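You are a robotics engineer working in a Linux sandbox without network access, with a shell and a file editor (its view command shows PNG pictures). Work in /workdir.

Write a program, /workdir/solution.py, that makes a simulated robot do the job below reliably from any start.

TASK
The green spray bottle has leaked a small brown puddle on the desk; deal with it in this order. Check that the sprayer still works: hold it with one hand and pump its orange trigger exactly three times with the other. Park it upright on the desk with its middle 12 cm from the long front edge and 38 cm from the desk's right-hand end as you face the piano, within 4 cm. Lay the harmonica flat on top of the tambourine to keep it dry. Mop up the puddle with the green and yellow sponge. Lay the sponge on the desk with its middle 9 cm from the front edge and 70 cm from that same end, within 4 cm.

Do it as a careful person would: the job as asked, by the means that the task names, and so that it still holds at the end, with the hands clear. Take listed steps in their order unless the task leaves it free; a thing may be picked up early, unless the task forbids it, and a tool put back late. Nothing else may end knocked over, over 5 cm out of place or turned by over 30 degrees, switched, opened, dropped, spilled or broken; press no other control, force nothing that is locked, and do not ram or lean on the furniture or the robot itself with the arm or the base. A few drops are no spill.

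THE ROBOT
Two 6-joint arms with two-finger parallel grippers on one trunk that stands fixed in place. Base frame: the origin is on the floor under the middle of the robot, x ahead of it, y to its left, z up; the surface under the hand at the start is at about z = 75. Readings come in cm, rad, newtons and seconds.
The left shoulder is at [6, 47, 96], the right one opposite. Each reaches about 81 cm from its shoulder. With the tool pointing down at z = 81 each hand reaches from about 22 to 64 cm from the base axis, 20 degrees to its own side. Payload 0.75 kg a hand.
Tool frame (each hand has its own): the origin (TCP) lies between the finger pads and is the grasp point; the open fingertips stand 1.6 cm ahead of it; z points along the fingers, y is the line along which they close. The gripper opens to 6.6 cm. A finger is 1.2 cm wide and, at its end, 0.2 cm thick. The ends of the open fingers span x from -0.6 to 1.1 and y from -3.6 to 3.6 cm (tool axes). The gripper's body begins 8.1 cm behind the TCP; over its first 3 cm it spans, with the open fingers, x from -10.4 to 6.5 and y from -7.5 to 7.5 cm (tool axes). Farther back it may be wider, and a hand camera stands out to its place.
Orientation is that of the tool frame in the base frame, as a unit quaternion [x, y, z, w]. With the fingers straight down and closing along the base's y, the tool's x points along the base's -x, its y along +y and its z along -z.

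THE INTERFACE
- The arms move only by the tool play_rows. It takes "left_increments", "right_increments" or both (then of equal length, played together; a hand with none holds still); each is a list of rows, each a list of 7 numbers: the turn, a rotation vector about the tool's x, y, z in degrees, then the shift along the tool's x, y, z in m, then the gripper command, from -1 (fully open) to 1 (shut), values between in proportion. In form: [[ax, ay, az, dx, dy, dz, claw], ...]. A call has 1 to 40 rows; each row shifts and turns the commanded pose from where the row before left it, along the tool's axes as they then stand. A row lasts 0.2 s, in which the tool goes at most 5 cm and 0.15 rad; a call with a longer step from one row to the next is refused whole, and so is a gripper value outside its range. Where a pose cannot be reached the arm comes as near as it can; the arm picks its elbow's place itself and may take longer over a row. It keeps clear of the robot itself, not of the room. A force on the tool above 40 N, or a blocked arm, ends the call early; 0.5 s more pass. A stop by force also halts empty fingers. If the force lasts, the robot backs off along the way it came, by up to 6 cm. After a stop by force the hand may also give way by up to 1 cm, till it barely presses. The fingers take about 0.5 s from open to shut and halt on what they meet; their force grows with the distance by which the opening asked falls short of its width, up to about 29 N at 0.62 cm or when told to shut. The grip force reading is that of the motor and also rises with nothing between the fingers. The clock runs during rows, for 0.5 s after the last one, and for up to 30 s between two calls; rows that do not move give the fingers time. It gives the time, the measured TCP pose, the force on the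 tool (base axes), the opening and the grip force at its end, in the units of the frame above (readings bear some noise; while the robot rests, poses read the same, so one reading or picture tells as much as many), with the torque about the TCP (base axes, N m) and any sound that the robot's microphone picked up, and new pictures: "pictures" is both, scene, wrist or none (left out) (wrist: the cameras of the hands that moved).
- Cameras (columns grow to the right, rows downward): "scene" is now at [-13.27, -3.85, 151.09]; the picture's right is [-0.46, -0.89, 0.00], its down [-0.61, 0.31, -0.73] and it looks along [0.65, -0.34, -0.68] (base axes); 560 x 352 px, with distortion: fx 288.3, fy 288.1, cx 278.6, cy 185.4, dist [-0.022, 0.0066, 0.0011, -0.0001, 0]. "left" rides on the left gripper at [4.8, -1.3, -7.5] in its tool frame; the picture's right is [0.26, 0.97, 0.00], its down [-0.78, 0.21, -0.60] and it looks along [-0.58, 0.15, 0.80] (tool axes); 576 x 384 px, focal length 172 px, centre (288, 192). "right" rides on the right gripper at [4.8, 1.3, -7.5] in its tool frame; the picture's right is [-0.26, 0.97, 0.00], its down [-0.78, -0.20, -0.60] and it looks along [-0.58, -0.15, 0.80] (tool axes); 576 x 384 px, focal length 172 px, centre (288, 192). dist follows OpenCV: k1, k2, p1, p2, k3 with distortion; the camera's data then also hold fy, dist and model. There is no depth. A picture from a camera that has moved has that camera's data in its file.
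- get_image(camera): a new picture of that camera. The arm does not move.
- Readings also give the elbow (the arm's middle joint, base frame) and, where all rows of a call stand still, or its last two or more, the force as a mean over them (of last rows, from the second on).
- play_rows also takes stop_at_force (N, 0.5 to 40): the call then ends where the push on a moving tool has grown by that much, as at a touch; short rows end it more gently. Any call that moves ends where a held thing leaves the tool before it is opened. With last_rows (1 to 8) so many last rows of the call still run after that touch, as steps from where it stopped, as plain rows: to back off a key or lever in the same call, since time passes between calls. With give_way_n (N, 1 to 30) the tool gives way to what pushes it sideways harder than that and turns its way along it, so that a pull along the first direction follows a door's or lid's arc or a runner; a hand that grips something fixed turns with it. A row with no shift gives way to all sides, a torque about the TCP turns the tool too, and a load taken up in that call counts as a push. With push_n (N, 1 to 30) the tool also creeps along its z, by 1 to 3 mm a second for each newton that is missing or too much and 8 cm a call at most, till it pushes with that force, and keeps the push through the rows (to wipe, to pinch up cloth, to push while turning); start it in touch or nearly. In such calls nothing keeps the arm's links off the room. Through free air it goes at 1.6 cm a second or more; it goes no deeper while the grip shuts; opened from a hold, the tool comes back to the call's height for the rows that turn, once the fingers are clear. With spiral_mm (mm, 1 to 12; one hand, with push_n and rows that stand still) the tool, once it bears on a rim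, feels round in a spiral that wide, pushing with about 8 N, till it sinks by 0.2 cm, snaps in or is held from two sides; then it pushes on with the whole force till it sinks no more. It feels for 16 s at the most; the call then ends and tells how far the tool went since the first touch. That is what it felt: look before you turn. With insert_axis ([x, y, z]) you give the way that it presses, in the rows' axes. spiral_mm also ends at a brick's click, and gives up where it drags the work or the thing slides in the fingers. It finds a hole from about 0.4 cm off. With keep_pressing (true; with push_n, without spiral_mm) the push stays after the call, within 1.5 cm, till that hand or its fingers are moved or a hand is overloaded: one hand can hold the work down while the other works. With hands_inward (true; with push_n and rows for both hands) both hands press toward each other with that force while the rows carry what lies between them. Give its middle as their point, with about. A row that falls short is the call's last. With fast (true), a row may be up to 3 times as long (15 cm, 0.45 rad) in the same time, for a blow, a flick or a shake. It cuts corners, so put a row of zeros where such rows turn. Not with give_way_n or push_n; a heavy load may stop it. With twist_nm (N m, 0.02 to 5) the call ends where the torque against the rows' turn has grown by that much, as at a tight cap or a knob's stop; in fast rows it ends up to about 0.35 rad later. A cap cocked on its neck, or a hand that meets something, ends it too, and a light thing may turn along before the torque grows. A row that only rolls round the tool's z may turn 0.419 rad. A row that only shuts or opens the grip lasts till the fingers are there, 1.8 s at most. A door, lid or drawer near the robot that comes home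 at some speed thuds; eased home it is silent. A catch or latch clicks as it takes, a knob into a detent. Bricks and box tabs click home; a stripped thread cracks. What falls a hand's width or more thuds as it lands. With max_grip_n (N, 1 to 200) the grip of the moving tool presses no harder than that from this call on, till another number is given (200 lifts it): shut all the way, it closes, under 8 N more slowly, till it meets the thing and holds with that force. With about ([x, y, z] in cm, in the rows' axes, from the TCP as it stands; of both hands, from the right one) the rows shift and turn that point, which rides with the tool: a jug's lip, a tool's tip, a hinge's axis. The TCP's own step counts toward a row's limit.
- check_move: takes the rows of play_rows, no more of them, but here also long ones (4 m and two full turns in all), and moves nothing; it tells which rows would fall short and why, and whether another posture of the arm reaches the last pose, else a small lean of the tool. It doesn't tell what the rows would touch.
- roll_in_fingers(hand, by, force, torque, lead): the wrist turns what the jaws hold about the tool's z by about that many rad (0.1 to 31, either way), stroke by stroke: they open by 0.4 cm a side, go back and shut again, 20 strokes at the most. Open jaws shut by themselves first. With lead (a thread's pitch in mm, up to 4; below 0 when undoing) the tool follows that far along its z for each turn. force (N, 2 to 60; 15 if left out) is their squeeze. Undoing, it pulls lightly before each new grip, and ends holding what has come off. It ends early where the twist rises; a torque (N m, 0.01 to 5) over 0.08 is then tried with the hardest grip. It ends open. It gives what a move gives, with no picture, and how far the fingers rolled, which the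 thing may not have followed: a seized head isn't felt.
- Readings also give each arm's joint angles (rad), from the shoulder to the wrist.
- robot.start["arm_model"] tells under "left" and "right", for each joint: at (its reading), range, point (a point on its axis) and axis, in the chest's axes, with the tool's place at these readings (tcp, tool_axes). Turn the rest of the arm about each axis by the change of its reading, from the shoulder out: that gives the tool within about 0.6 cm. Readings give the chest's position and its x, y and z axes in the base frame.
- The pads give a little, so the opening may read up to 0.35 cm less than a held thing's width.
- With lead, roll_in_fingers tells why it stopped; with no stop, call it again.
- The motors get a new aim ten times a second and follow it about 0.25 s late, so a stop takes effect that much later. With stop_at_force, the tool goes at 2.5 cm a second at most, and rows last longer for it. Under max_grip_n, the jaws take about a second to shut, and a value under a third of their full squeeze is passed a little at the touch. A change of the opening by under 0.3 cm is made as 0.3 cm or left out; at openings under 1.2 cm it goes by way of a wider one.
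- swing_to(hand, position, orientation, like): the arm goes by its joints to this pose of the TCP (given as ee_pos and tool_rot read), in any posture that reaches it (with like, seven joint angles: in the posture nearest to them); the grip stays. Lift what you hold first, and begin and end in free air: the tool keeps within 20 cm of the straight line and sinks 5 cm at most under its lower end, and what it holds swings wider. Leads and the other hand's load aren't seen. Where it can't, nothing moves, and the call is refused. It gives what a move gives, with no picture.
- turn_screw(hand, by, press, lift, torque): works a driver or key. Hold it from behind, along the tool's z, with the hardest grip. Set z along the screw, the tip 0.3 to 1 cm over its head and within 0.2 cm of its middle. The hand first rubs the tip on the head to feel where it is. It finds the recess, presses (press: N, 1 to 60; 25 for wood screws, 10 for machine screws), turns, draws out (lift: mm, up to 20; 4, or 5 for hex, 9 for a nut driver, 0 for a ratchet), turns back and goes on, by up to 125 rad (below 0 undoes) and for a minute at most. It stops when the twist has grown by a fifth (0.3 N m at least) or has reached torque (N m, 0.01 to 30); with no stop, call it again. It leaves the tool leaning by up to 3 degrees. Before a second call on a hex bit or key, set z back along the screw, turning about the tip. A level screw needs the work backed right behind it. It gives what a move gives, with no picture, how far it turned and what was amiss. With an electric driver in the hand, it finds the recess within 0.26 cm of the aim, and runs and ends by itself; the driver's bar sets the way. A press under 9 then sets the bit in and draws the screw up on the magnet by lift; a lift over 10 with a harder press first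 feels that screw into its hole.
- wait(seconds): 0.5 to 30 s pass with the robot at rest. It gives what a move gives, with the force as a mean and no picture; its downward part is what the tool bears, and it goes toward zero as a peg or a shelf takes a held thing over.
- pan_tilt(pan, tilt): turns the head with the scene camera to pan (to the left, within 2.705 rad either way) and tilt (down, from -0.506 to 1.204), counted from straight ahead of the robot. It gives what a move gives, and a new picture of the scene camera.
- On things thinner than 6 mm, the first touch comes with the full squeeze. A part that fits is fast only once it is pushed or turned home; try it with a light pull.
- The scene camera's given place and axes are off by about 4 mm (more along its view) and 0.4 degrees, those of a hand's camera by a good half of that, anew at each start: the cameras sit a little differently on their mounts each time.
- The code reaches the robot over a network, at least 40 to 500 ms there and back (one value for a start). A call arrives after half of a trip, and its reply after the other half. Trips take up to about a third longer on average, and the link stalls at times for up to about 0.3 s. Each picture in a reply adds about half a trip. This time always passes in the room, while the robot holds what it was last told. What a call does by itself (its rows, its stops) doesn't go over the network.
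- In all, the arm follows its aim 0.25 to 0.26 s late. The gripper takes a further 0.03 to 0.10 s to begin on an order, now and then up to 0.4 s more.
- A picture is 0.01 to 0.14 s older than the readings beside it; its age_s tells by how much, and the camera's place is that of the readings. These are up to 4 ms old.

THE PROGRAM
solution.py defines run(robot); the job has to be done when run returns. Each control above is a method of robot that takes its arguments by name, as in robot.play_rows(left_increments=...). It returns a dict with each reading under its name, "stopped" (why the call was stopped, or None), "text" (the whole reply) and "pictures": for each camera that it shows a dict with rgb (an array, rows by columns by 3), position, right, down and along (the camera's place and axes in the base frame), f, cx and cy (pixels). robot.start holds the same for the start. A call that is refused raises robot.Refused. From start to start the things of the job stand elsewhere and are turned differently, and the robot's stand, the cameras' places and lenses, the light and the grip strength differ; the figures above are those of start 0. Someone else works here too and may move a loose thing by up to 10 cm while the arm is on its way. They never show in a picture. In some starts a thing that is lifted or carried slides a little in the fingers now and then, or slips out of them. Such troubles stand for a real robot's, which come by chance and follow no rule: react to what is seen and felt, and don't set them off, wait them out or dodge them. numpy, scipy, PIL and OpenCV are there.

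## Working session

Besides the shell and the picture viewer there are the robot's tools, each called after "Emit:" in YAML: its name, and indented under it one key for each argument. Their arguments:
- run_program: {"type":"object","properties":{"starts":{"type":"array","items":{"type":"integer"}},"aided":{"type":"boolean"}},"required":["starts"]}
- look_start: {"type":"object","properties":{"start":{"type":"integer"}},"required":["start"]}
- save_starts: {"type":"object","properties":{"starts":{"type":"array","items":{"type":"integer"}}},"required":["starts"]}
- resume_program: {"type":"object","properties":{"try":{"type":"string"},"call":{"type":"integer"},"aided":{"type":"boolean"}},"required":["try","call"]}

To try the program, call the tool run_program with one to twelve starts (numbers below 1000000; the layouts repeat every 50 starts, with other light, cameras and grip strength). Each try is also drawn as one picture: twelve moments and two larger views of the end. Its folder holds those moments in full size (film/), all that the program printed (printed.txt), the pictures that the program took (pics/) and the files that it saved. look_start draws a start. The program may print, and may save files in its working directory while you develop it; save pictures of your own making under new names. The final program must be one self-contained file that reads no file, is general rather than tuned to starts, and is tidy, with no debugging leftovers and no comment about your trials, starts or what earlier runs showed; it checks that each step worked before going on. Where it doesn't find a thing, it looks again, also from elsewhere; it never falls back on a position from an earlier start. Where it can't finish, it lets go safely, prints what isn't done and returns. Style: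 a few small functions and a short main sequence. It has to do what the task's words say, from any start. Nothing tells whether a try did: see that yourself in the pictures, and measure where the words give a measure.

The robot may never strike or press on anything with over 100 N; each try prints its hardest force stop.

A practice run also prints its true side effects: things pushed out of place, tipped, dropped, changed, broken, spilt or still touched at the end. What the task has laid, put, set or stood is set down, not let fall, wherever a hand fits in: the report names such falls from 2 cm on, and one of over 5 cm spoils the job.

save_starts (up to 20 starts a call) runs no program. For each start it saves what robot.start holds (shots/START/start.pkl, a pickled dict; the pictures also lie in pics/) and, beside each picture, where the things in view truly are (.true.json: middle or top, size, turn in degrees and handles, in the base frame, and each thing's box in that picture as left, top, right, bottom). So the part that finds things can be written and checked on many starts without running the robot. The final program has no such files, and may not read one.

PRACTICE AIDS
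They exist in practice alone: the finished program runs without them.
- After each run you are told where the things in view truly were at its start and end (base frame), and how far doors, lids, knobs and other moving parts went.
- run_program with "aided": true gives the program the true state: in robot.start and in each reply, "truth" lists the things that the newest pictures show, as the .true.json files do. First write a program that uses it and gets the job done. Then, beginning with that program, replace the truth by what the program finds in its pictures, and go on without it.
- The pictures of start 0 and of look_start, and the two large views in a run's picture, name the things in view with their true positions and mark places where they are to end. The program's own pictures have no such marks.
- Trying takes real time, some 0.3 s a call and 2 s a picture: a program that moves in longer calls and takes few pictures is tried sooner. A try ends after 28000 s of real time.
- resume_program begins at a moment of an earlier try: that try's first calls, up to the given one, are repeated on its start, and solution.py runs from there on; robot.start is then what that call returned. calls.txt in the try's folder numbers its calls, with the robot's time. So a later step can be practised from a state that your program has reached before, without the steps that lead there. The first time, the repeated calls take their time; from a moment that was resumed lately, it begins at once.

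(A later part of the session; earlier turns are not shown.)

Emit:
run_program:
  starts: [9,0,17,18,19,20,21,22]

```text
start 9: the program ran to its end; ended at 486 s after 223 calls; force stops 0; side effects: none; picture: runs/025_start9/film.png
truly, at the start (base frame, cm): plant mister middle [30.7, -11.6, 86.2], turned -96.0 degrees; plant mister trigger middle [31.0, -8.5, 93.0], turned to -0.0 degrees (shut 0.0, open 20.0); desk front strip top [36.5, 55.0, 75.0], turned -90.0 degrees; harmonica middle [47.0, 5.0, 76.0], turned -90.0 degrees; tambourine middle [60.5, -9.1, 77.4], turned -90.0 degrees; sponge middle [40.8, 22.3, 76.6]; wireless headphones middle [61.0, 17.0, 78.7], turned -90.0 degrees
truly, at the end (base frame, cm): plant mister middle [34.2, -22.3, 86.2], turned 75.0 degrees; plant mister trigger middle [33.4, -25.3, 93.0], turned to -0.0 degrees (shut 0.0, open 20.0); desk front strip top [36.5, 55.0, 75.0], turned -90.0 degrees; harmonica middle [59.7, -10.1, 80.9], turned 13.0 degrees; tambourine middle [60.5, -9.1, 77.4], turned -90.0 degrees; sponge middle [31.8, 10.1, 76.6]; lid middle [52.2, -55.8, 96.0], turned -90.0 degrees; water bottle middle [52.2, -55.8, 85.6], turned -90.0 degrees; water jug middle [58.0, -32.0, 82.2], turned 110.0 degrees; wireless headphones middle [61.0, 17.0, 78.7], turned -90.0 degrees; mug middle [61.0, 52.0, 79.7], turned -60.0 degrees
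truly, parts that move: plant mister trigger turns from 0 (shut) to 20 (open) degrees: -0 at the start, -0 to 20 on the way, -0 at the end; b six piano key turns from 0 (shut) to 2 (open) degrees: -0 at the start, -0 to -0 on the way, -0 at the end; c seven piano key turns from 0 (shut) to 2 (open) degrees: -0 at the start, -0 to -0 on the way, -0 at the end; a six piano key turns from 0 (shut) to 2 (open) degrees: -0 at the start, -0 to -0 on the way, -0 at the end; a sharp six piano key turns from 0 (shut) to 2 (open) degrees: -0 at the start, -0 to -0 on the way, -0 at the end; g six piano key turns from 0 (shut) to 2 (open) degrees: -0 at the start, -0 to -0 on the way, -0 at the end
All done.

start 0: the program ran to its end; ended at 362 s after 200 calls; force stops 0; side effects: none; picture: runs/025_start0/film.png
truly, at the start (base frame, cm): plant mister middle [37.6, -18.0, 86.2], turned -168.0 degrees; desk front strip top [36.5, 45.0, 75.0], turned -90.0 degrees; harmonica middle [47.0, -5.0, 76.0], turned -90.0 degrees; tambourine middle [60.5, -19.1, 77.4], turned -90.0 degrees; sponge middle [43.1, 16.6, 76.6]; water jug middle [58.0, -42.0, 82.2], turned 110.0 degrees; wireless headphones middle [61.0, 7.0, 78.7], turned -90.0 degrees
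truly, at the end (base frame, cm): plant mister middle [33.9, -32.6, 86.2], turned 75.0 degrees; plant mister trigger middle [33.1, -35.6, 93.0], turned to -0.0 degrees (shut 0.0, open 20.0); desk front strip top [36.5, 45.0, 75.0], turned -90.0 degrees; harmonica middle [58.5, -19.8, 80.9], turned -138.0 degrees; tambourine middle [60.5, -19.1, 77.4], turned -90.0 degrees; sponge middle [30.6, -0.9, 76.6]; water jug middle [58.0, -42.0, 82.2], turned 110.0 degrees; water bottle middle [52.2, -65.8, 85.6], turned -90.0 degrees; mug middle [61.0, 42.0, 79.7], turned -60.0 degrees
truly, parts that move: plant mister trigger turns from 0 (shut) to 20 (open) degrees: -0 at the start, -0 to 20 on the way, -0 at the end; c seven piano key turns from 0 (shut) to 2 (open) degrees: -0 at the start, -0 to -0 on the way, -0 at the end; b six piano key turns from 0 (shut) to 2 (open) degrees: -0 at the start, -0 to -0 on the way, -0 at the end; a six piano key turns from 0 (shut) to 2 (open) degrees: -0 at the start, -0 to -0 on the way, -0 at the end; g six piano key turns from 0 (shut) to 2 (open) degrees: -0 at the start, -0 to -0 on the way, -0 at the end; f six piano key turns from 0 (shut) to 2 (open) degrees: -0 at the start, -0 to -0 on the way, -0 at the end; d six piano key turns from 0 (shut) to 2 (open) degrees: -0 at the start, -0 to -0 on the way, -0 at the end; e six piano key turns from 0 (shut) to 2 (open) degrees: -0 at the start, -0 to -0 on the way, -0 at the end
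All done.

start 17: the program ran to its end; ended at 423 s after 251 calls; force stops 0; side effects: none; picture: runs/025_start17/film.png
truly, at the start (base frame, cm): plant mister middle [40.1, -9.4, 86.2], turned 87.0 degrees; plant mister trigger middle [39.9, -12.5, 93.0], turned to -0.0 degrees (shut 0.0, open 20.0); desk front strip top [31.5, 55.0, 75.0], turned -90.0 degrees; harmonica middle [42.0, 5.0, 76.0], turned -90.0 degrees; tambourine middle [55.5, -9.0, 77.4], turned -90.0 degrees; sponge middle [29.9, 28.1, 76.6]; wireless headphones middle [56.0, 17.0, 78.7], turned -90.0 degrees; water jug middle [53.0, -32.0, 82.2], turned 110.0 degrees; yellow memory stick middle [60.5, 30.0, 75.4], turned -90.0 degrees; blue memory stick middle [60.5, 34.0, 75.4], turned -90.0 degrees; mug middle [56.0, 52.0, 79.7], turned -60.0 degrees; b six piano key middle [76.8, 18.6, 83.8], turned to -0.0 degrees (shut 0.0, open 2.0); a six piano key middle [76.9, 21.1, 83.8], turned to -0.0 degrees (shut 0.0, open 2.0); g six piano key middle [77.0, 23.6, 83.8], turned to -0.0 degrees (shut 0.0, open 2.0); f six piano key middle [77.1, 26.1, 83.8], turned to -0.0 degrees (shut 0.0, open 2.0)
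truly, at the end (base frame, cm): plant mister middle [30.4, -23.1, 86.2], turned 75.0 degrees; plant mister trigger middle [29.6, -26.1, 93.0], turned to -0.0 degrees (shut 0.0, open 20.0); desk front strip top [31.5, 55.0, 75.0], turned -90.0 degrees; harmonica middle [53.9, -9.9, 80.9], turned -135.0 degrees; tambourine middle [55.5, -9.0, 77.4], turned -90.0 degrees; sponge middle [27.7, 10.4, 76.6]; water bottle middle [47.2, -55.8, 85.6], turned -90.0 degrees; water jug middle [53.0, -32.0, 82.2], turned 110.0 degrees; wireless headphones middle [56.0, 17.0, 78.7], turned -90.0 degrees; mug middle [56.0, 52.0, 79.7], turned -60.0 degrees; blue memory stick middle [60.5, 34.0, 75.4], turned -90.0 degrees; yellow memory stick middle [60.5, 30.0, 75.4], turned -90.0 degrees
truly, parts that move: plant mister trigger turns from 0 (shut) to 20 (open) degrees: -0 at the start, -0 to 20 on the way, -0 at the end; b six piano key turns from 0 (shut) to 2 (open) degrees: -0 at the start, -0 to -0 on the way, -0 at the end; a six piano key turns from 0 (shut) to 2 (open) degrees: -0 at the start, -0 to -0 on the way, -0 at the end; g six piano key turns from 0 (shut) to 2 (open) degrees: -0 at the start, -0 to -0 on the way, -0 at the end; f six piano key turns from 0 (shut) to 2 (open) degrees: -0 at the start, -0 to -0 on the way, -0 at the end; c seven piano key turns from 0 (shut) to 2 (open) degrees: -0 at the start, -0 to -0 on the way, -0 at the end; e six piano key turns from 0 (shut) to 2 (open) degrees: -0 at the start, -0 to -0 on the way, -0 at the end; d six piano key turns from 0 (shut) to 2 (open) degrees: -0 at the start, -0 to -0 on the way, -0 at the end
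All done.

start 18: the program ran to its end; ended at 353 s after 190 calls; force stops 0; side effects: none; picture: runs/025_start18/film.png
truly, at the start (base frame, cm): plant mister middle [25.8, -23.4, 86.2], turned -163.0 degrees; plant mister trigger middle [28.8, -22.5, 93.0], turned to -0.0 degrees (shut 0.0, open 20.0); desk front strip top [31.5, 45.0, 75.0], turned -90.0 degrees; harmonica middle [42.6, 3.4, 76.0], turned 88.0 degrees; tambourine middle [53.2, -16.9, 77.4], turned 3.0 degrees; sponge middle [31.4, 9.2, 76.6]; water jug middle [53.0, -42.0, 82.2], turned 110.0 degrees; wireless headphones middle [56.0, 7.0, 78.7], turned -90.0 degrees; lid middle [47.2, -65.8, 96.0], turned -90.0 degrees; water bottle middle [47.2, -65.8, 85.6], turned -90.0 degrees; yellow memory stick middle [60.5, 20.0, 75.4], turned -90.0 degrees; blue memory stick middle [60.5, 24.0, 75.4], turned -90.0 degrees; b six piano key middle [76.8, 8.6, 83.7], turned to -0.0 degrees (shut 0.0, open 2.0); a six piano key middle [76.9, 11.1, 83.8], turned to -0.0 degrees (shut 0.0, open 2.0); c seven piano key middle [77.6, 6.4, 83.7], turned to -0.0 degrees (shut 0.0, open 2.0); g six piano key middle [77.0, 13.6, 83.8], turned to -0.0 degrees (shut 0.0, open 2.0)
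truly, at the end (base frame, cm): plant mister middle [30.6, -32.8, 86.2], turned 75.0 degrees; plant mister trigger middle [29.8, -35.7, 93.0], turned to -0.0 degrees (shut 0.0, open 20.0); desk front strip top [31.5, 45.0, 75.0], turned -90.0 degrees; harmonica middle [52.0, -18.4, 80.9], turned 44.0 degrees; tambourine middle [53.2, -16.9, 77.4], turned 3.0 degrees; sponge middle [28.1, 0.8, 76.6]; lid middle [47.2, -65.8, 96.0], turned -90.0 degrees; water jug middle [53.0, -42.0, 82.2], turned 110.0 degrees; mug middle [56.0, 42.0, 79.7], turned -60.0 degrees; water bottle middle [47.2, -65.8, 85.6], turned -90.0 degrees; blue memory stick middle [60.5, 24.0, 75.4], turned -90.0 degrees; yellow memory stick middle [60.5, 20.0, 75.4], turned -90.0 degrees
truly, parts that move: plant mister trigger turns from 0 (shut) to 20 (open) degrees: -0 at the start, -0 to 20 on the way, -0 at the end; b six piano key turns from 0 (shut) to 2 (open) degrees: -0 at the start, -0 to -0 on the way, -0 at the end; a six piano key turns from 0 (shut) to 2 (open) degrees: -0 at the start, -0 to -0 on the way, -0 at the end; c seven piano key turns from 0 (shut) to 2 (open) degrees: -0 at the start, -0 to -0 on the way, -0 at the end; g six piano key turns from 0 (shut) to 2 (open) degrees: -0 at the start, -0 to -0 on the way, -0 at the end; f six piano key turns from 0 (shut) to 2 (open) degrees: -0 at the start, -0 to -0 on the way, -0 at the end; a sharp six piano key turns from 0 (shut) to 2 (open) degrees: -0 at the start, -0 to -0 on the way, -0 at the end; e six piano key turns from 0 (shut) to 2 (open) degrees: -0 at the start, -0 to -0 on the way, -0 at the end
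All done.

start 19: the program ran to its end; ended at 346 s after 188 calls; force stops 0; side effects: none; picture: runs/025_start19/film.png
truly, at the start (base frame, cm): plant mister middle [32.6, -16.1, 86.2], turned 99.0 degrees; plant mister trigger middle [33.1, -19.2, 93.0], turned to -0.0 degrees (shut 0.0, open 20.0); desk front strip top [31.5, 50.0, 75.0], turned -90.0 degrees; harmonica middle [42.0, 0.0, 76.0], turned -90.0 degrees; tambourine middle [55.5, -14.1, 77.4], turned -90.0 degrees; sponge middle [31.6, 13.3, 76.6]; wireless headphones middle [56.0, 12.0, 78.7], turned -90.0 degrees; water jug middle [53.0, -37.0, 82.2], turned 110.0 degrees
truly, at the end (base frame, cm): plant mister middle [30.1, -27.9, 86.2], turned 75.0 degrees; plant mister trigger middle [29.3, -30.9, 93.0], turned to -0.0 degrees (shut 0.0, open 20.0); desk front strip top [31.5, 50.0, 75.0], turned -90.0 degrees; harmonica middle [53.4, -14.5, 80.9], turned -154.0 degrees; tambourine middle [55.5, -14.1, 77.4], turned -90.0 degrees; sponge middle [27.8, 4.3, 76.6]; water jug middle [53.0, -37.0, 82.2], turned 110.0 degrees; water bottle middle [47.2, -60.8, 85.6], turned -90.0 degrees; mug middle [56.0, 47.0, 79.7], turned -60.0 degrees; blue memory stick middle [60.5, 29.0, 75.4], turned -90.0 degrees; wireless headphones middle [56.0, 12.0, 78.7], turned -90.0 degrees; yellow memory stick middle [60.5, 25.0, 75.4], turned -90.0 degrees
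truly, parts that move: plant mister trigger turns from 0 (shut) to 20 (open) degrees: -0 at the start, -0 to 20 on the way, -0 at the end; c seven piano key turns from 0 (shut) to 2 (open) degrees: -0 at the start, -0 to -0 on the way, -0 at the end; b six piano key turns from 0 (shut) to 2 (open) degrees: -0 at the start, -0 to -0 on the way, -0 at the end; a six piano key turns from 0 (shut) to 2 (open) degrees: -0 at the start, -0 to -0 on the way, -0 at the end; a sharp six piano key turns from 0 (shut) to 2 (open) degrees: -0 at the start, -0 to -0 on the way, -0 at the end; g six piano key turns from 0 (shut) to 2 (open) degrees: -0 at the start, -0 to -0 on the way, -0 at the end; f six piano key turns from 0 (shut) to 2 (open) degrees: -0 at the start, -0 to -0 on the way, -0 at the end; e six piano key turns from 0 (shut) to 2 (open) degrees: -0 at the start, -0 to -0 on the way, -0 at the end
All done.

start 20: the program ran to its end; ended at 414 s after 205 calls; force stops 0; side effects: none; picture: runs/025_start20/film.png
truly, at the start (base frame, cm): plant mister middle [45.0, -13.7, 86.2], turned 89.0 degrees; plant mister trigger middle [44.9, -16.7, 93.0], turned to -0.0 degrees (shut 0.0, open 20.0); desk front strip top [36.5, 50.0, 75.0], turned -90.0 degrees; harmonica middle [47.0, 0.0, 76.0], turned -90.0 degrees; tambourine middle [60.5, -14.1, 77.4], turned -90.0 degrees; sponge middle [44.3, 19.0, 76.6]; wireless headphones middle [61.0, 12.0, 78.7], turned -90.0 degrees; yellow memory stick middle [65.5, 25.0, 75.4], turned -90.0 degrees
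truly, at the end (base frame, cm): plant mister middle [34.0, -27.1, 86.2], turned 75.0 degrees; plant mister trigger middle [33.2, -30.1, 93.0], turned to -0.0 degrees (shut 0.0, open 20.0); desk front strip top [36.5, 50.0, 75.0], turned -90.0 degrees; harmonica middle [59.0, -14.1, 80.9], turned -137.0 degrees; tambourine middle [60.5, -14.1, 77.4], turned -90.0 degrees; sponge middle [31.9, 5.7, 76.6]; water jug middle [58.0, -37.0, 82.2], turned 110.0 degrees; water bottle middle [52.2, -60.8, 85.6], turned -90.0 degrees; mug middle [61.0, 47.0, 79.7], turned -60.0 degrees
truly, parts that move: plant mister trigger turns from 0 (shut) to 20 (open) degrees: -0 at the start, -0 to 20 on the way, -0 at the end; c seven piano key turns from 0 (shut) to 2 (open) degrees: -0 at the start, -0 to -0 on the way, -0 at the end; b six piano key turns from 0 (shut) to 2 (open) degrees: -0 at the start, -0 to -0 on the way, -0 at the end; a six piano key turns from 0 (shut) to 2 (open) degrees: -0 at the start, -0 to -0 on the way, -0 at the end; g six piano key turns from 0 (shut) to 2 (open) degrees: -0 at the start, -0 to -0 on the way, -0 at the end; a sharp six piano key turns from 0 (shut) to 2 (open) degrees: -0 at the start, -0 to -0 on the way, -0 at the end; f six piano key turns from 0 (shut) to 2 (open) degrees: -0 at the start, -0 to -0 on the way, -0 at the end; e six piano key turns from 0 (shut) to 2 (open) degrees: -0 at the start, -0 to -0 on the way, -0 at the end
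[80] Trying to lay the harmonica on the tambourine: the harmonica has moved.
All done.

start 21: the program ran to its end; ended at 394 s after 208 calls; force stops 0; side effects: none; picture: runs/025_start21/film.png
truly, at the start (base frame, cm): plant mister middle [41.8, -17.5, 86.2], turned 132.0 degrees; plant mister trigger middle [43.8, -19.8, 93.0], turned to -0.0 degrees (shut 0.0, open 20.0); desk front strip top [36.5, 50.0, 75.0], turned -90.0 degrees; harmonica middle [47.0, 0.0, 76.0], turned -90.0 degrees; tambourine middle [60.5, -14.1, 77.4], turned -90.0 degrees; sponge middle [28.3, 6.9, 76.6]; wireless headphones middle [61.0, 12.0, 78.7], turned -90.0 degrees; yellow memory stick middle [65.5, 25.0, 75.4], turned -90.0 degrees; blue memory stick middle [65.5, 29.0, 75.4], turned -90.0 degrees; water jug middle [58.0, -37.0, 82.2], turned 110.0 degrees
truly, at the end (base frame, cm): plant mister middle [33.7, -29.0, 86.2], turned 75.0 degrees; plant mister trigger middle [32.9, -32.0, 93.0], turned to -0.0 degrees (shut 0.0, open 20.0); desk front strip top [36.5, 50.0, 75.0], turned -90.0 degrees; harmonica middle [58.6, -14.7, 80.9], turned -132.0 degrees; tambourine middle [60.5, -14.1, 77.4], turned -90.0 degrees; sponge middle [31.3, 4.8, 76.6]; water jug middle [58.0, -37.0, 82.2], turned 110.0 degrees; water bottle middle [52.2, -60.8, 85.6], turned -90.0 degrees; mug middle [61.0, 47.0, 79.7], turned -60.0 degrees; wireless headphones middle [61.0, 12.0, 78.7], turned -90.0 degrees
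truly, parts that move: plant mister trigger turns from 0 (shut) to 20 (open) degrees: -0 at the start, -0 to 20 on the way, -0 at the end; c seven piano key turns from 0 (shut) to 2 (open) degrees: -0 at the start, -0 to -0 on the way, -0 at the end; b six piano key turns from 0 (shut) to 2 (open) degrees: -0 at the start, -0 to -0 on the way, -0 at the end; a six piano key turns from 0 (shut) to 2 (open) degrees: -0 at the start, -0 to -0 on the way, -0 at the end; g six piano key turns from 0 (shut) to 2 (open) degrees: -0 at the start, -0 to -0 on the way, -0 at the end; a sharp six piano key turns from 0 (shut) to 2 (open) degrees: -0 at the start, -0 to -0 on the way, -0 at the end; f six piano key turns from 0 (shut) to 2 (open) degrees: -0 at the start, -0 to -0 on the way, -0 at the end; e six piano key turns from 0 (shut) to 2 (open) degrees: -0 at the start, -0 to -0 on the way, -0 at the end
[142 293s] STOPPED stopped in row 2 (left hand): the held thing left the tool; the commanded pose is now the measured one
All done.

start 22: the program ran to its end; ended at 428 s after 234 calls; force stops 0; side effects: none; picture: runs/025_start22/film.png
truly, at the start (base frame, cm): plant mister middle [44.2, -16.9, 86.2], turned 94.0 degrees; plant mister trigger middle [44.4, -19.9, 93.0], turned to -0.0 degrees (shut 0.0, open 20.0); desk front strip top [36.5, 50.0, 75.0], turned -90.0 degrees; harmonica middle [47.0, 0.0, 76.0], turned -90.0 degrees; tambourine middle [60.5, -14.1, 77.4], turned -90.0 degrees; sponge middle [43.4, 19.5, 76.6]; wireless headphones middle [61.0, 12.0, 78.7], turned -90.0 degrees; water jug middle [58.0, -37.0, 82.2], turned 110.0 degrees; yellow memory stick middle [65.5, 25.0, 75.4], turned -90.0 degrees
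truly, at the end (base frame, cm): plant mister middle [33.3, -27.9, 86.2], turned 74.0 degrees; plant mister trigger middle [32.4, -30.8, 93.0], turned to -0.0 degrees (shut 0.0, open 20.0); desk front strip top [36.5, 50.0, 75.0], turned -90.0 degrees; harmonica middle [52.9, -16.7, 80.9], turned -118.0 degrees; tambourine middle [54.3, -15.6, 77.4], turned -90.0 degrees; sponge middle [31.5, 3.6, 76.6]; water jug middle [58.0, -37.0, 82.2], turned 110.0 degrees; water bottle middle [52.2, -60.8, 85.6], turned -90.0 degrees; mug middle [61.0, 47.0, 79.7], turned -60.0 degrees
truly, parts that move: plant mister trigger turns from 0 (shut) to 20 (open) degrees: -0 at the start, -0 to 20 on the way, -0 at the end; c seven piano key turns from 0 (shut) to 2 (open) degrees: -0 at the start, -0 to -0 on the way, -0 at the end; b six piano key turns from 0 (shut) to 2 (open) degrees: -0 at the start, -0 to -0 on the way, -0 at the end; a six piano key turns from 0 (shut) to 2 (open) degrees: -0 at the start, -0 to -0 on the way, -0 at the end; g six piano key turns from 0 (shut) to 2 (open) degrees: -0 at the start, -0 to -0 on the way, -0 at the end; a sharp six piano key turns from 0 (shut) to 2 (open) degrees: -0 at the start, -0 to -0 on the way, -0 at the end; f six piano key turns from 0 (shut) to 2 (open) degrees: -0 at the start, -0 to -0 on the way, -0 at the end
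[102] Trying to lay the harmonica on the tambourine: the tambourine has moved.
All done.
```

Emit:
run_program:
  starts: [23,24,25,26,27,28,29]

```text
start 23: the program ran to its end; ended at 927 s after 563 calls; force stops 4, the hardest at 40 N; side effects: none; picture: runs/026_start23/film.png
truly, at the start (base frame, cm): plant mister middle [24.0, -15.1, 86.2], turned -161.0 degrees; plant mister trigger middle [26.9, -14.1, 93.0], turned to -0.0 degrees (shut 0.0, open 20.0); desk front strip top [31.5, 50.0, 75.0], turned -90.0 degrees; harmonica middle [42.0, 0.0, 76.0], turned -90.0 degrees; tambourine middle [55.5, -14.1, 77.4], turned -90.0 degrees; sponge middle [29.2, 16.9, 76.6]; wireless headphones middle [56.0, 12.0, 78.7], turned -90.0 degrees; water jug middle [53.0, -37.0, 82.2], turned 110.0 degrees; yellow memory stick middle [60.5, 25.0, 75.4], turned -90.0 degrees; blue memory stick middle [60.5, 29.0, 75.4], turned -90.0 degrees; lid middle [47.2, -60.8, 96.0], turned -90.0 degrees
truly, at the end (base frame, cm): plant mister middle [30.6, -28.3, 86.2], turned 75.0 degrees; plant mister trigger middle [29.8, -31.3, 93.0], turned to -0.0 degrees (shut 0.0, open 20.0); desk front strip top [31.5, 50.0, 75.0], turned -90.0 degrees; harmonica middle [54.0, -14.6, 80.9], turned -89.0 degrees; tambourine middle [55.5, -14.1, 77.4], turned -90.0 degrees; sponge middle [28.0, 4.0, 76.6]; water jug middle [53.0, -37.0, 82.2], turned 110.0 degrees; water bottle middle [47.2, -60.8, 85.6], turned -90.0 degrees; mug middle [56.0, 47.0, 79.7], turned -60.0 degrees; wireless headphones middle [56.0, 12.0, 78.7], turned -90.0 degrees; blue memory stick middle [60.5, 29.0, 75.4], turned -90.0 degrees; yellow memory stick middle [60.5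, 25.0, 75.4], turned -90.0 degrees
truly, parts that move: plant mister trigger turns from 0 (shut) to 20 (open) degrees: -0 at the start, -0 to 20 on the way, -0 at the end; c seven piano key turns from 0 (shut) to 2 (open) degrees: -0 at the start, -0 to -0 on the way, -0 at the end; b six piano key turns from 0 (shut) to 2 (open) degrees: -0 at the start, -0 to -0 on the way, -0 at the end; a six piano key turns from 0 (shut) to 2 (open) degrees: -0 at the start, -0 to -0 on the way, -0 at the end; g six piano key turns from 0 (shut) to 2 (open) degrees: -0 at the start, -0 to -0 on the way, -0 at the end; f six piano key turns from 0 (shut) to 2 (open) degrees: -0 at the start, -0 to -0 on the way, -0 at the end; e six piano key turns from 0 (shut) to 2 (open) degrees: -0 at the start, -0 to -0 on the way, -0 at the end; d six piano key turns from 0 (shut) to 2 (open) degrees: -0 at the start, -0 to -0 on the way, -0 at the end
[174 346s] STOPPED stopped in row 1 (left hand): the force on the tool passed its limit at 40 N (the readings are from after the stop); the commanded pose is now the mea
[174] Trying to mop up the puddle: the left arm was held back.
[270 479s] STOPPED stopped in row 3 (left hand): the force on the tool passed its limit at 40 N (the readings are from after the stop); the commanded pose is now the mea
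[270] Trying to mop up the puddle: the left arm was held back.
[355 604s] STOPPED stopped in row 1 (left hand): the force on the tool passed its limit at 40 N (the readings are from after the stop); the commanded pose is now the mea
[355] Trying to mop up the puddle: the left arm was held back.
[462 754s] STOPPED stopped in row 4 (left hand): the force on the tool passed its limit at 40 N (the readings are from after the stop); the commanded pose is now the mea
[462] Trying to mop up the puddle: the left arm was held back.
All done.

start 24: the program ran to its end; ended at 437 s after 214 calls; force stops 0; side effects: none; picture: runs/026_start24/film.png
truly, at the start (base frame, cm): plant mister middle [22.5, -9.7, 86.2], turned 3.0 degrees; plant mister trigger middle [19.5, -9.9, 93.0], turned to -0.0 degrees (shut 0.0, open 20.0); desk front strip top [31.5, 50.0, 75.0], turned -90.0 degrees; harmonica middle [43.7, 7.3, 76.0], turned 85.0 degrees; tambourine middle [57.3, -13.9, 77.4], turned -91.0 degrees; sponge middle [30.9, 15.9, 76.6]; water jug middle [53.0, -37.0, 82.2], turned 110.0 degrees; wireless headphones middle [56.0, 12.0, 78.7], turned -90.0 degrees; lid middle [47.2, -60.8, 96.0], turned -90.0 degrees
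truly, at the end (base frame, cm): plant mister middle [30.9, -27.5, 86.2], turned 61.0 degrees; plant mister trigger middle [29.4, -30.2, 93.0], turned to -0.0 degrees (shut 0.0, open 20.0); desk front strip top [31.5, 50.0, 75.0], turned -90.0 degrees; harmonica middle [55.7, -14.8, 80.9], turned 63.0 degrees; tambourine middle [57.3, -13.9, 77.4], turned -91.0 degrees; sponge middle [27.8, 4.0, 76.6]; water jug middle [53.0, -37.0, 82.2], turned 110.0 degrees; water bottle middle [47.2, -60.8, 85.6], turned -90.0 degrees; mug middle [56.0, 47.0, 79.7], turned -60.0 degrees; blue memory stick middle [60.5, 29.0, 75.4], turned -90.0 degrees; wireless headphones middle [56.4, 12.2, 78.7], turned -89.0 degrees; yellow memory stick middle [60.5, 25.0, 75.4], turned -90.0 degrees
truly, parts that move: plant mister trigger turns from 0 (shut) to 20 (open) degrees: -0 at the start, -0 to 20 on the way, -0 at the end; b six piano key turns from 0 (shut) to 2 (open) degrees: -0 at the start, -0 to -0 on the way, -0 at the end; c seven piano key turns from 0 (shut) to 2 (open) degrees: -0 at the start, -0 to -0 on the way, -0 at the end; a six piano key turns from 0 (shut) to 2 (open) degrees: -0 at the start, -0 to -0 on the way, -0 at the end; g six piano key turns from 0 (shut) to 2 (open) degrees: -0 at the start, -0 to -0 on the way, -0 at the end; f six piano key turns from 0 (shut) to 2 (open) degrees: -0 at the start, -0 to -0 on the way, -0 at the end; a sharp six piano key turns from 0 (shut) to 2 (open) degrees: -0 at the start, -0 to -0 on the way, -0 at the end; e six piano key turns from 0 (shut) to 2 (open) degrees: -0 at the start, -0 to -0 on the way, -0 at the end
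All done.

start 25: the program ran to its end; ended at 477 s after 170 calls; force stops 0; side effects: harmonica was let fall 4 cm into its place; picture: runs/026_start25/film.png
truly, at the start (base frame, cm): plant mister middle [29.1, -6.8, 86.2], turned 82.0 degrees; plant mister trigger middle [28.7, -9.9, 93.0], turned to -0.0 degrees (shut 0.0, open 20.0); desk front strip top [36.5, 50.0, 75.0], turned -90.0 degrees; harmonica middle [44.8, -12.0, 76.0], turned 67.0 degrees; tambourine middle [60.5, -14.0, 77.4], turned -90.0 degrees; sponge middle [33.1, 16.0, 76.6]; water jug middle [58.0, -37.0, 82.2], turned 110.0 degrees; lid middle [52.2, -60.8, 96.0], turned -90.0 degrees; wireless headphones middle [61.0, 12.0, 78.7], turned -90.0 degrees; water bottle middle [52.2, -60.8, 85.6], turned -90.0 degrees; yellow memory stick middle [65.5, 25.0, 75.4], turned -90.0 degrees; pencil middle [75.5, -8.5, 75.4], turned -97.0 degrees
truly, at the end (base frame, cm): plant mister middle [34.4, -28.1, 86.2], turned 73.0 degrees; plant mister trigger middle [33.5, -31.0, 93.0], turned to -0.0 degrees (shut 0.0, open 20.0); desk front strip top [36.5, 50.0, 75.0], turned -90.0 degrees; harmonica middle [29.5, -10.7, 76.4], turned 109.0 degrees; tambourine middle [60.5, -14.0, 77.4], turned -90.0 degrees; sponge middle [33.1, 16.0, 76.6]; lid middle [52.2, -60.8, 96.0], turned -90.0 degrees; water jug middle [58.0, -37.0, 82.2], turned 110.0 degrees; water bottle middle [52.2, -60.8, 85.6], turned -90.0 degrees; mug middle [61.0, 47.0, 79.7], turned -60.0 degrees
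truly, parts that move: plant mister trigger turns from 0 (shut) to 20 (open) degrees: -0 at the start, -0 to 20 on the way, -0 at the end; c seven piano key turns from 0 (shut) to 2 (open) degrees: -0 at the start, -0 to -0 on the way, -0 at the end; b six piano key turns from 0 (shut) to 2 (open) degrees: -0 at the start, -0 to -0 on the way, -0 at the end
[142 304s] STOPPED stopped in row 7 (right hand): the held thing left the tool; the commanded pose is now the measured one
[142] Trying to lay the harmonica on the tambourine: the right arm was held back.
[151] Trying to lay the harmonica on the tambourine: the harmonica cannot be carried there.
[154] Trying to lay the harmonica on the tambourine: the harmonica cannot be carried there.
[157] Trying to lay the harmonica on the tambourine: the harmonica cannot be carried there.
[160] Trying to lay the harmonica on the tambourine: the harmonica cannot be carried there.
[163] Trying to lay the harmonica on the tambourine: the harmonica cannot be carried there.
[166] Trying to lay the harmonica on the tambourine: the harmonica cannot be carried there.
[169] Trying to lay the harmonica on the tambourine: the harmonica cannot be carried there.
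[170] Trying to lay the harmonica on the tambourine: it has been tried often enough.
Not done: lay the harmonica on the tambourine; mop up the puddle; lay the sponge down

start 26: the program ran to its end; ended at 401 s after 184 calls; force stops 0; side effects: none; picture: runs/026_start26/film.png
truly, at the start (base frame, cm): plant mister middle [24.0, -14.2, 86.2], turned -67.0 degrees; plant mister trigger middle [22.8, -11.4, 93.0], turned to -0.0 degrees (shut 0.0, open 20.0); desk front strip top [31.5, 50.0, 75.0], turned -90.0 degrees; harmonica middle [43.6, 5.0, 76.0], turned -93.0 degrees; tambourine middle [55.5, -14.1, 77.4], turned -90.0 degrees; sponge middle [36.7, 20.5, 76.6]; wireless headphones middle [56.0, 12.0, 78.7], turned -90.0 degrees; water jug middle [53.0, -37.0, 82.2], turned 110.0 degrees; yellow memory stick middle [60.5, 25.0, 75.4], turned -90.0 degrees; blue memory stick middle [60.5, 29.0, 75.4], turned -90.0 degrees; lid middle [47.2, -60.8, 96.0], turned -90.0 degrees; water bottle middle [47.2, -60.8, 85.6], turned -90.0 degrees; b six piano key middle [76.8, 13.6, 83.8], turned to -0.0 degrees (shut 0.0, open 2.0); pencil middle [70.5, -8.5, 75.4], turned -97.0 degrees
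truly, at the end (base frame, cm): plant mister middle [30.2, -28.6, 86.2], turned 60.0 degrees; plant mister trigger middle [28.6, -31.2, 93.0], turned to -0.0 degrees (shut 0.0, open 20.0); desk front strip top [31.5, 50.0, 75.0], turned -90.0 degrees; harmonica middle [53.8, -15.5, 80.9], turned -137.0 degrees; tambourine middle [55.5, -14.0, 77.4], turned -90.0 degrees; sponge middle [28.7, 5.0, 76.6]; lid middle [47.2, -60.8, 96.0], turned -90.0 degrees; water jug middle [53.0, -37.0, 82.2], turned 110.0 degrees; water bottle middle [47.2, -60.8, 85.6], turned -90.0 degrees; mug middle [56.0, 47.0, 79.7], turned -60.0 degrees; blue memory stick middle [60.5, 29.0, 75.4], turned -90.0 degrees; wireless headphones middle [56.2, 12.2, 78.7], turned -90.0 degrees; yellow memory stick middle [60.5, 25.0, 75.4], turned -90.0 degrees
truly, parts that move: plant mister trigger turns from 0 (shut) to 20 (open) degrees: -0 at the start, -0 to 20 on the way, -0 at the end; b six piano key turns from 0 (shut) to 2 (open) degrees: -0 at the start, -0 to -0 on the way, -0 at the end; c seven piano key turns from 0 (shut) to 2 (open) degrees: -0 at the start, -0 to -0 on the way, -0 at the end; a six piano key turns from 0 (shut) to 2 (open) degrees: -0 at the start, -0 to -0 on the way, -0 at the end; g six piano key turns from 0 (shut) to 2 (open) degrees: -0 at the start, -0 to -0 on the way, -0 at the end; f six piano key turns from 0 (shut) to 2 (open) degrees: -0 at the start, -0 to -0 on the way, -0 at the end; a sharp six piano key turns from 0 (shut) to 2 (open) degrees: -0 at the start, -0 to -0 on the way, -0 at the end; e six piano key turns from 0 (shut) to 2 (open) degrees: -0 at the start, -0 to -0 on the way, -0 at the end
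All done.

start 27: the program ran to its end; ended at 385 s after 208 calls; force stops 0; side effects: none; picture: runs/026_start27/film.png
truly, at the start (base frame, cm): plant mister middle [37.9, -12.0, 86.2], turned 110.0 degrees; plant mister trigger middle [39.0, -14.9, 93.0], turned to -0.0 degrees (shut 0.0, open 20.0); desk front strip top [31.5, 50.0, 75.0], turned -90.0 degrees; harmonica middle [42.0, 0.0, 76.0], turned -90.0 degrees; tambourine middle [56.4, -12.6, 77.4], turned -91.0 degrees; sponge middle [35.2, 17.9, 76.6]; water jug middle [53.0, -37.0, 82.2], turned 110.0 degrees; wireless headphones middle [56.0, 12.0, 78.7], turned -90.0 degrees; lid middle [47.2, -60.8, 96.0], turned -90.0 degrees; water bottle middle [47.2, -60.8, 85.6], turned -90.0 degrees; yellow memory stick middle [60.5, 25.0, 75.4], turned -90.0 degrees; blue memory stick middle [60.5, 29.0, 75.4], turned -90.0 degrees; pencil middle [70.5, -8.5, 75.4], turned -97.0 degrees
truly, at the end (base frame, cm): plant mister middle [30.2, -27.7, 86.2], turned 73.0 degrees; plant mister trigger middle [29.3, -30.6, 93.0], turned to -0.0 degrees (shut 0.0, open 20.0); desk front strip top [31.5, 50.0, 75.0], turned -90.0 degrees; harmonica middle [54.8, -13.4, 80.9], turned -118.0 degrees; tambourine middle [56.4, -12.6, 77.4], turned -91.0 degrees; sponge middle [27.2, 4.5, 76.6]; water jug middle [53.0, -37.0, 82.2], turned 110.0 degrees; water bottle middle [47.2, -60.8, 85.6], turned -90.0 degrees; mug middle [56.0, 47.0, 79.7], turned -60.0 degrees; wireless headphones middle [56.0, 12.0, 78.7], turned -90.0 degrees; blue memory stick middle [60.5, 29.0, 75.4], turned -90.0 degrees; yellow memory stick middle [60.5, 25.0, 75.4], turned -90.0 degrees
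truly, parts that move: plant mister trigger turns from 0 (shut) to 20 (open) degrees: -0 at the start, -0 to 20 on the way, -0 at the end; c seven piano key turns from 0 (shut) to 2 (open) degrees: -0 at the start, -0 to -0 on the way, -0 at the end; b six piano key turns from 0 (shut) to 2 (open) degrees: -0 at the start, -0 to -0 on the way, -0 at the end; a six piano key turns from 0 (shut) to 2 (open) degrees: -0 at the start, -0 to -0 on the way, -0 at the end; a sharp six piano key turns from 0 (shut) to 2 (open) degrees: -0 at the start, -0 to -0 on the way, -0 at the end; g six piano key turns from 0 (shut) to 2 (open) degrees: -0 at the start, -0 to -0 on the way, -0 at the end; f six piano key turns from 0 (shut) to 2 (open) degrees: -0 at the start, -0 to -0 on the way, -0 at the end
All done.

start 28: the program ran to its end; ended at 243 s after 65 calls; force stops 0; side effects: none; picture: runs/026_start28/film.png
truly, at the start (base frame, cm): plant mister middle [21.7, -11.2, 86.2], turned -125.0 degrees; desk front strip top [31.5, 50.0, 75.0], turned -90.0 degrees; harmonica middle [38.8, -11.7, 76.0], turned 69.0 degrees; tambourine middle [56.5, -14.7, 77.4], turned -1.0 degrees; sponge middle [36.4, 10.2, 76.6]; lid middle [47.2, -60.8, 96.0], turned -90.0 degrees; water bottle middle [47.2, -60.8, 85.6], turned -90.0 degrees; water jug middle [53.0, -37.0, 82.2], turned 110.0 degrees; wireless headphones middle [56.0, 12.0, 78.7], turned -90.0 degrees; yellow memory stick middle [60.5, 25.0, 75.4], turned -90.0 degrees; blue memory stick middle [60.5, 29.0, 75.4], turned -90.0 degrees
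truly, at the end (base frame, cm): plant mister middle [21.7, -11.2, 86.2], turned -125.0 degrees; plant mister trigger middle [23.4, -8.7, 93.0], turned to -0.0 degrees (shut 0.0, open 20.0); desk front strip top [31.5, 50.0, 75.0], turned -90.0 degrees; harmonica middle [38.8, -11.7, 76.0], turned 69.0 degrees; tambourine middle [56.5, -14.7, 77.4], turned -1.0 degrees; sponge middle [36.4, 10.2, 76.6]; lid middle [47.2, -60.8, 96.0], turned -90.0 degrees; water jug middle [53.0, -37.0, 82.2], turned 110.0 degrees; water bottle middle [47.2, -60.8, 85.6], turned -90.0 degrees; mug middle [56.0, 47.0, 79.7], turned -60.0 degrees; blue memory stick middle [60.5, 29.0, 75.4], turned -90.0 degrees; wireless headphones middle [56.0, 12.0, 78.7], turned -90.0 degrees; yellow memory stick middle [60.5, 25.0, 75.4], turned -90.0 degrees
truly, parts that move: plant mister trigger turns from 0 (shut) to 20 (open) degrees: -0 at the start, -0 to -0 on the way, -0 at the end
[13] Trying to pump the sprayer three times: the spray bottle has moved.
[20] Trying to pump the sprayer three times: the spray bottle has moved.
[27] Trying to pump the sprayer three times: the spray bottle has moved.
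[34] Trying to pump the sprayer three times: the spray bottle has moved.
[41] Trying to pump the sprayer three times: the spray bottle has moved.
[48] Trying to pump the sprayer three times: the spray bottle has moved.
[55] Trying to pump the sprayer three times: the spray bottle has moved.
[62] Trying to pump the sprayer three times: the spray bottle has moved.
[65] Trying to pump the sprayer three times: it has been tried often enough.
Not done: pump the sprayer three times; park the spray bottle; lay the harmonica on the tambourine; mop up the puddle; lay the sponge down

start 29: the program ran to its end; ended at 368 s after 186 calls; force stops 0; side effects: none; picture: runs/026_start29/film.png
truly, at the start (base frame, cm): plant mister middle [23.2, -11.5, 86.2], turned -80.0 degrees; plant mister trigger middle [22.6, -8.4, 93.0], turned to -0.0 degrees (shut 0.0, open 20.0); desk front strip top [31.5, 50.0, 75.0], turned -90.0 degrees; harmonica middle [42.9, 5.7, 76.0], turned -93.0 degrees; tambourine middle [57.2, -13.3, 77.4], turned 92.0 degrees; sponge middle [33.1, 12.0, 76.6]; wireless headphones middle [56.0, 12.0, 78.7], turned -90.0 degrees; water jug middle [53.0, -37.0, 82.2], turned 110.0 degrees; lid middle [47.2, -60.8, 96.0], turned -90.0 degrees; yellow memory stick middle [60.5, 25.0, 75.4], turned -90.0 degrees; blue memory stick middle [60.5, 29.0, 75.4], turned -90.0 degrees; water bottle middle [47.2, -60.8, 85.6], turned -90.0 degrees
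truly, at the end (base frame, cm): plant mister middle [30.1, -28.8, 86.3], turned 60.0 degrees; plant mister trigger middle [28.6, -31.4, 93.1], turned to -0.0 degrees (shut 0.0, open 20.0); desk front strip top [31.5, 50.0, 75.0], turned -90.0 degrees; harmonica middle [56.9, -13.9, 80.9], turned -136.0 degrees; tambourine middle [57.2, -13.3, 77.4], turned 92.0 degrees; sponge middle [28.3, 3.5, 76.6]; water jug middle [53.0, -37.0, 82.2], turned 110.0 degrees; water bottle middle [47.2, -60.8, 85.6], turned -90.0 degrees; mug middle [56.0, 47.0, 79.7], turned -60.0 degrees; blue memory stick middle [60.5, 29.0, 75.4], turned -90.0 degrees; wireless headphones middle [56.0, 12.0, 78.7], turned -90.0 degrees; yellow memory stick middle [60.5, 25.0, 75.4], turned -90.0 degrees
truly, parts that move: plant mister trigger turns from 0 (shut) to 20 (open) degrees: -0 at the start, -0 to 20 on the way, -0 at the end; c seven piano key turns from 0 (shut) to 2 (open) degrees: -0 at the start, -0 to -0 on the way, -0 at the end; b six piano key turns from 0 (shut) to 2 (open) degrees: -0 at the start, -0 to -0 on the way, -0 at the end; a six piano key turns from 0 (shut) to 2 (open) degrees: -0 at the start, -0 to -0 on the way, -0 at the end; g six piano key turns from 0 (shut) to 2 (open) degrees: -0 at the start, -0 to -0 on the way, -0 at the end; f six piano key turns from 0 (shut) to 2 (open) degrees: -0 at the start, -0 to -0 on the way, -0 at the end; a sharp six piano key turns from 0 (shut) to 2 (open) degrees: -0 at the start, -0 to -0 on the way, -0 at the end
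All done.
```

```bash
cd /workdir; awk -F'[][ ]' '$2>=1 && $2<=21' runs/026_start28/notes.txt | cut -c1-170; echo; awk -F'[][ ]' '$2>=76 && $2<=152' runs/026_start25/notes.txt | grep -v "plan right slack [0-9]" | grep -v "plan right slack -inf" | cut -c1-170 | tail -60
```

```text
[1 2s]   nudge r [ 39.62 -46.92 105.48] -> True lag [ 0.1  0.  -0.8] F [-0. -1. -8.] w 6.61 0.00
[3 8s]   nudge l [ 34.05   9.52 107.08] -> True lag [-0.1  0.2  0.4] F [-13.  17. -10.] w 6.61 0.00
[5 17s] fit 5 spray bottle [ 20.48 -12.07  75.  ] [51.  0.  0.] q 0.40
[5 17s] fit 5 tambourine [ 55.67 -15.5   75.  ] [50.  0.  0.] q 0.92
[6 17s] lens [-0.3   0.11 -0.04] 0.89
[6 17s] reg [-0.03 -0.54 -0.19] [0.05 0.46 1.83] 0.86
[7 17s] lens [-0.08  0.07 -0.04] 0.89
[7 17s] reg [-0.47  0.02 -0.23] [-0.69 -0.53  1.69] 0.80
[7 17s] corner [ 18.5 -65.5   0. ]
[8 25s] fit 8 spray bottle [ 20.52 -12.08  75.  ] [51.  0.  0.] q 0.40
[9 28s] fit 9 spray bottle [ 20.49 -12.07  75.  ] [51.  0.  0.] q 0.41
[9 28s] fit 9 spray bottle [ 20.49 -12.07  75.  ] [51.  0.  0.] q 0.41
[9 28s] plan right slack 4.59 grip [ 0.3  0.  20.7] z [-0.26  0.   -0.97] camhigh 0.26 goal [ 32.5 -11.5  75. ] [-105.    0.    0.]
[11 42s] reg [-0.09  0.1  -0.14] [ 0.5   0.17 -0.17] 0.91
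[11 42s] fit 11 spray bottle [ 20.42 -12.39  75.  ] [54.  0.  0.] q 0.24
[12 44s]   settle r [ 20.64 -11.9  100.46] miss [-0.04 -0.25 -0.26] lag [ 0.1 -0.1  0.2] F [1. 2. 4.] w 6.61 0.10
[13 44s] fit 13 spray bottle [ 20.34 -12.48  75.  ] [54.  0.  0.] q 0.15
[13 44s] TROUBLE the spray bottle has moved
[14 47s]   nudge r [ 20.62 -11.97 105.95] -> True lag [ 0.1 -0.1 -0.3] F [ -7. -15.  -8.] w 6.61 0.10
[16 55s] fit 16 spray bottle [ 20.52 -12.08  75.  ] [51.  0.  0.] q 0.40
[16 55s] fit 16 spray bottle [ 20.52 -12.08  75.  ] [51.  0.  0.] q 0.40
[16 55s] plan right slack 4.59 grip [ 0.3  0.  20.7] z [-0.26  0.   -0.97] camhigh 0.26 goal [ 32.5 -11.5  75. ] [-105.    0.    0.]
[18 68s] reg [-0.05  0.05  0.04] [-0.   -0.07 -0.05] 0.91
[18 68s] fit 18 spray bottle [ 20.39 -12.34  75.  ] [54.  0.  0.] q 0.28
[19 71s]   settle r [ 20.67 -11.95 100.51] miss [-0.1  -0.14 -0.31] lag [0.1 0.  0.2] F [1. 2. 6.] w 6.61 0.00
[20 71s] fit 20 spray bottle [ 20.32 -12.39  75.  ] [54.  0.  0.] q 0.15
[20 71s] TROUBLE the spray bottle has moved
[21 74s]   nudge r [ 20.66 -12.05 105.8 ] -> True lag [ 0.1 -0.1 -0.5] F [ -6. -14.  -8.] w 6.61 0.10

[89 188s] fit 89 spray bottle [ 35.09 -27.67  75.  ] [-104.    0.    0.] q 0.49
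[89 188s] fit 89 spray bottle [ 35.09 -27.67  75.  ] [-104.    0.    0.] q 0.49
[90 195s] fit 90 spray bottle [ 35.13 -27.68  75.  ] [-104.    0.    0.] q 0.49
[90 195s] fit 90 tambourine [ 60.91 -14.41  75.  ] [0. 0. 0.] q 0.90
[90 195s] fit 90 harmonica [ 45.4  -12.23  75.  ] [-113.    0.    0.] q 0.82
[90 195s] plan right slack -0.53 grip [2.  0.  2.1] z [-0.26  0.   -0.97] camhigh -0.26 goal [ 59.71 -15.31  79.8 ] [-120.    0.    0.]
[90 195s] stains 80.62
[90 195s] plan left slack -inf
[90 195s] plan right slack -0.11 grip [0.  0.  2.1] z [-0.  0. -1.] camhigh -0.00 goal [ 33.25 -10.25  75.  ] [-60.   0.   0.]
[92 224s] lens [ 0.49 -0.03 -0.4 ] 0.92
[92 224s] reg [-0.12  0.03 -0.54] [-0.71  0.02 -0.09] 0.78
[92 224s] fit 92 harmonica [ 45.09 -12.2   75.  ] [-112.    0.    0.] q 0.82
[93 227s]   jaws r [ 45.48 -12.23  84.67] -> None lag [ 0.2 -0.   0.1] F [-7. -6.  3.] w 4.77 0.10
[94 229s]   settle r [ 45.62 -12.1   82.17] miss [-0.53 -0.1  -0.57] lag [0.3 0.1 0.7] F [1. 2. 5.] w 4.77 0.00
[95 229s] fit 95 harmonica [ 45.13 -12.14  75.  ] [-112.    0.    0.] q 0.78
[96 230s]   settle r [ 45.48 -12.11  80.37] miss [-0.35 -0.03  0.03] lag [ 0.6 -0.   0.7] F [4. 2. 5.] w 4.77 0.00
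[97 230s] fit 97 harmonica [ 45.12 -12.13  75.  ] [-111.    0.    0.] q 0.77
[98 232s]   settle r [ 45.2  -11.91  80.26] miss [-0.08 -0.22  0.14] lag [0.6 0.  0.5] F [3. 2. 5.] w 4.77 0.00
[102 236s]   lower r [ 45.05 -12.11  77.23] -> 0.13 lag [0.4 0.1 0.7] F [-1.  0.  5.] w 4.77 0.10
[103 238s]   jaws r [ 45.02 -12.14  77.07] -> None lag [0.3 0.1 0.6] F [-6. -5.  5.] w 2.70 32.30
[105 241s]   settle r [ 44.84 -12.13  86.07] miss [ 0.17 -0.01  0.03] lag [-0.2 -0.5 -2. ] F [ 1.  1. -9.] w 2.70 32.50
[107 246s]   settle r [ 33.36 -10.21  86.11] miss [-0.11 -0.04 -0.01] lag [ 0.3 -0.3 -1.3] F [11. 13. -4.] w 2.70 32.60
[122 259s]   lower r [ 33.39 -10.16  77.09] -> 0.79 lag [0.7 0.4 1.7] F [-0. -1. 26.] w 2.70 32.70
[123 260s]   relax r [ 33.35 -10.4   77.43] -> None lag [-0.  -0.2 -0.4] F [-7. -9. -1.] w 2.70 32.60
[124 263s]   jaws r [ 33.45 -10.42  77.48] -> None lag [ 0.1 -0.3 -0.3] F [-3. -4. -0.] w 4.83 0.00
[125 265s]   nudge r [ 33.32 -10.64  82.26] -> True lag [-0.1 -0.5 -1.5] F [ 1.  1. -8.] w 4.83 0.00
[126 267s]   nudge r [ 33.49 -10.41  88.19] -> True lag [ 0.1 -0.2 -1.6] F [-0. -1. -8.] w 4.83 0.00
[128 274s] fit 128 spray bottle [ 35.12 -27.64  75.  ] [-104.    0.    0.] q 0.50
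[128 274s] fit 128 harmonica [ 33.57 -10.6   75.  ] [-61.   0.   0.] q 0.82
[130 288s] lens [ 0.53  0.   -0.38] 0.91
[130 288s] reg [-0.02 -0.14 -0.07] [ 0.79  0.64 -0.21] 0.78
[130 288s] fit 130 harmonica [ 33.25 -10.43  75.  ] [-63.   0.   0.] q 0.83
[131 291s]   jaws r [32.85 -8.98 85.07] -> None lag [0.3 0.  0. ] F [-1. -2.  3.] w 4.80 0.00
[132 293s]   settle r [32.78 -8.73 81.71] miss [-0.43  0.08 -0.11] lag [ 0.4 -0.2  0.1] F [ -8. -16.   3.] w 4.80 0.00
[133 293s] fit 133 harmonica [ 33.32 -10.48  75.  ] [-64.   0.   0.] q 0.72
[134 294s]   settle r [32.67 -8.38 80.82] miss [-0.24 -0.3  -0.42] lag [0.7 0.1 0.6] F [1. 3. 4.] w 4.80 0.00
[135 294s] fit 135 harmonica [ 33.33 -10.42  75.  ] [-63.   0.   0.] q 0.74
[136 296s]   settle r [32.52 -8.51 80.31] miss [-0.1  -0.13  0.09] lag [0.7 0.3 0.4] F [2. 2. 4.] w 4.80 0.10
[140 299s]   lower r [32.25 -8.86 76.9 ] -> -0.2 lag [ 0.5 -0.1  0.2] F [ -6. -12.   6.] w 4.80 0.00
[141 302s]   jaws r [32.31 -8.78 76.91] -> None lag [ 0.5 -0.   0.2] F [0. 1. 6.] w 2.70 32.60
[142 304s] STOPPED stopped in row 7 (right hand): the held thing left the tool; the commanded pose is now the measured one
[142 304s] TROUBLE the right arm was held back
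[143 305s]   relax r [32.   -9.13 84.37] -> None lag [-0.  -0.1 -0.7] F [ 4.  6. -4.] w 0.00 24.20
[144 307s]   jaws r [31.93 -9.26 84.46] -> None lag [-0.1 -0.2 -0.6] F [ 2.  3. -2.] w 4.80 0.10
[145 310s]   nudge r [31.92 -9.28 89.68] -> True lag [-0.1 -0.2 -1.4] F [ 0. -1. -9.] w 4.80 0.00
[146 312s]   nudge r [31.96 -8.98 95.75] -> True lag [-0.1  0.1 -1.3] F [-0. -1. -7.] w 4.80 0.10
[149 321s] fit 149 spray bottle [ 35.09 -27.62  75.  ] [-104.    0.    0.] q 0.49
[149 321s] fit 149 tambourine [ 60.93 -14.36  75.  ] [1. 0. 0.] q 0.91
[149 321s] fit 149 harmonica [59.01 19.08 75.  ] [-175.    0.    0.] q 0.50
[150 321s] reg [-0.15  0.28  0.01] [-0.04 -0.02  0.03] 0.84
[150 321s] fit 150 harmonica [29.24 50.05 75.  ] [-166.    0.    0.] q 1.00
[150 321s] stains 78.12
[150 321s] plan left slack -1.25 grip [-2.   0.   2.1] z [ 0.57  0.   -0.82] camhigh 0.57 goal [ 42.25 -13.25  75.  ] [-30.   0.   0.]
[150 321s] fit 149 harmonica [59.01 19.08 75.  ] [-175.    0.    0.] q 0.50
[151 321s] reg [ 0.25 -0.06  0.03] [0.08 0.18 0.01] 0.83
[151 321s] fit 151 harmonica [49.89 55.57 75.  ] [-167.    0.    0.] q 1.00
[151 321s] TROUBLE the harmonica cannot be carried there
[152 340s] fit 152 spray bottle [ 35.11 -27.66  75.  ] [-104.    0.    0.] q 0.49
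[152 340s] fit 152 tambourine [ 60.94 -14.4   75.  ] [1. 0. 0.] q 0.91
[152 340s] fit 152 harmonica [58.73 19.14 75.  ] [6. 0. 0.] q 0.54
```

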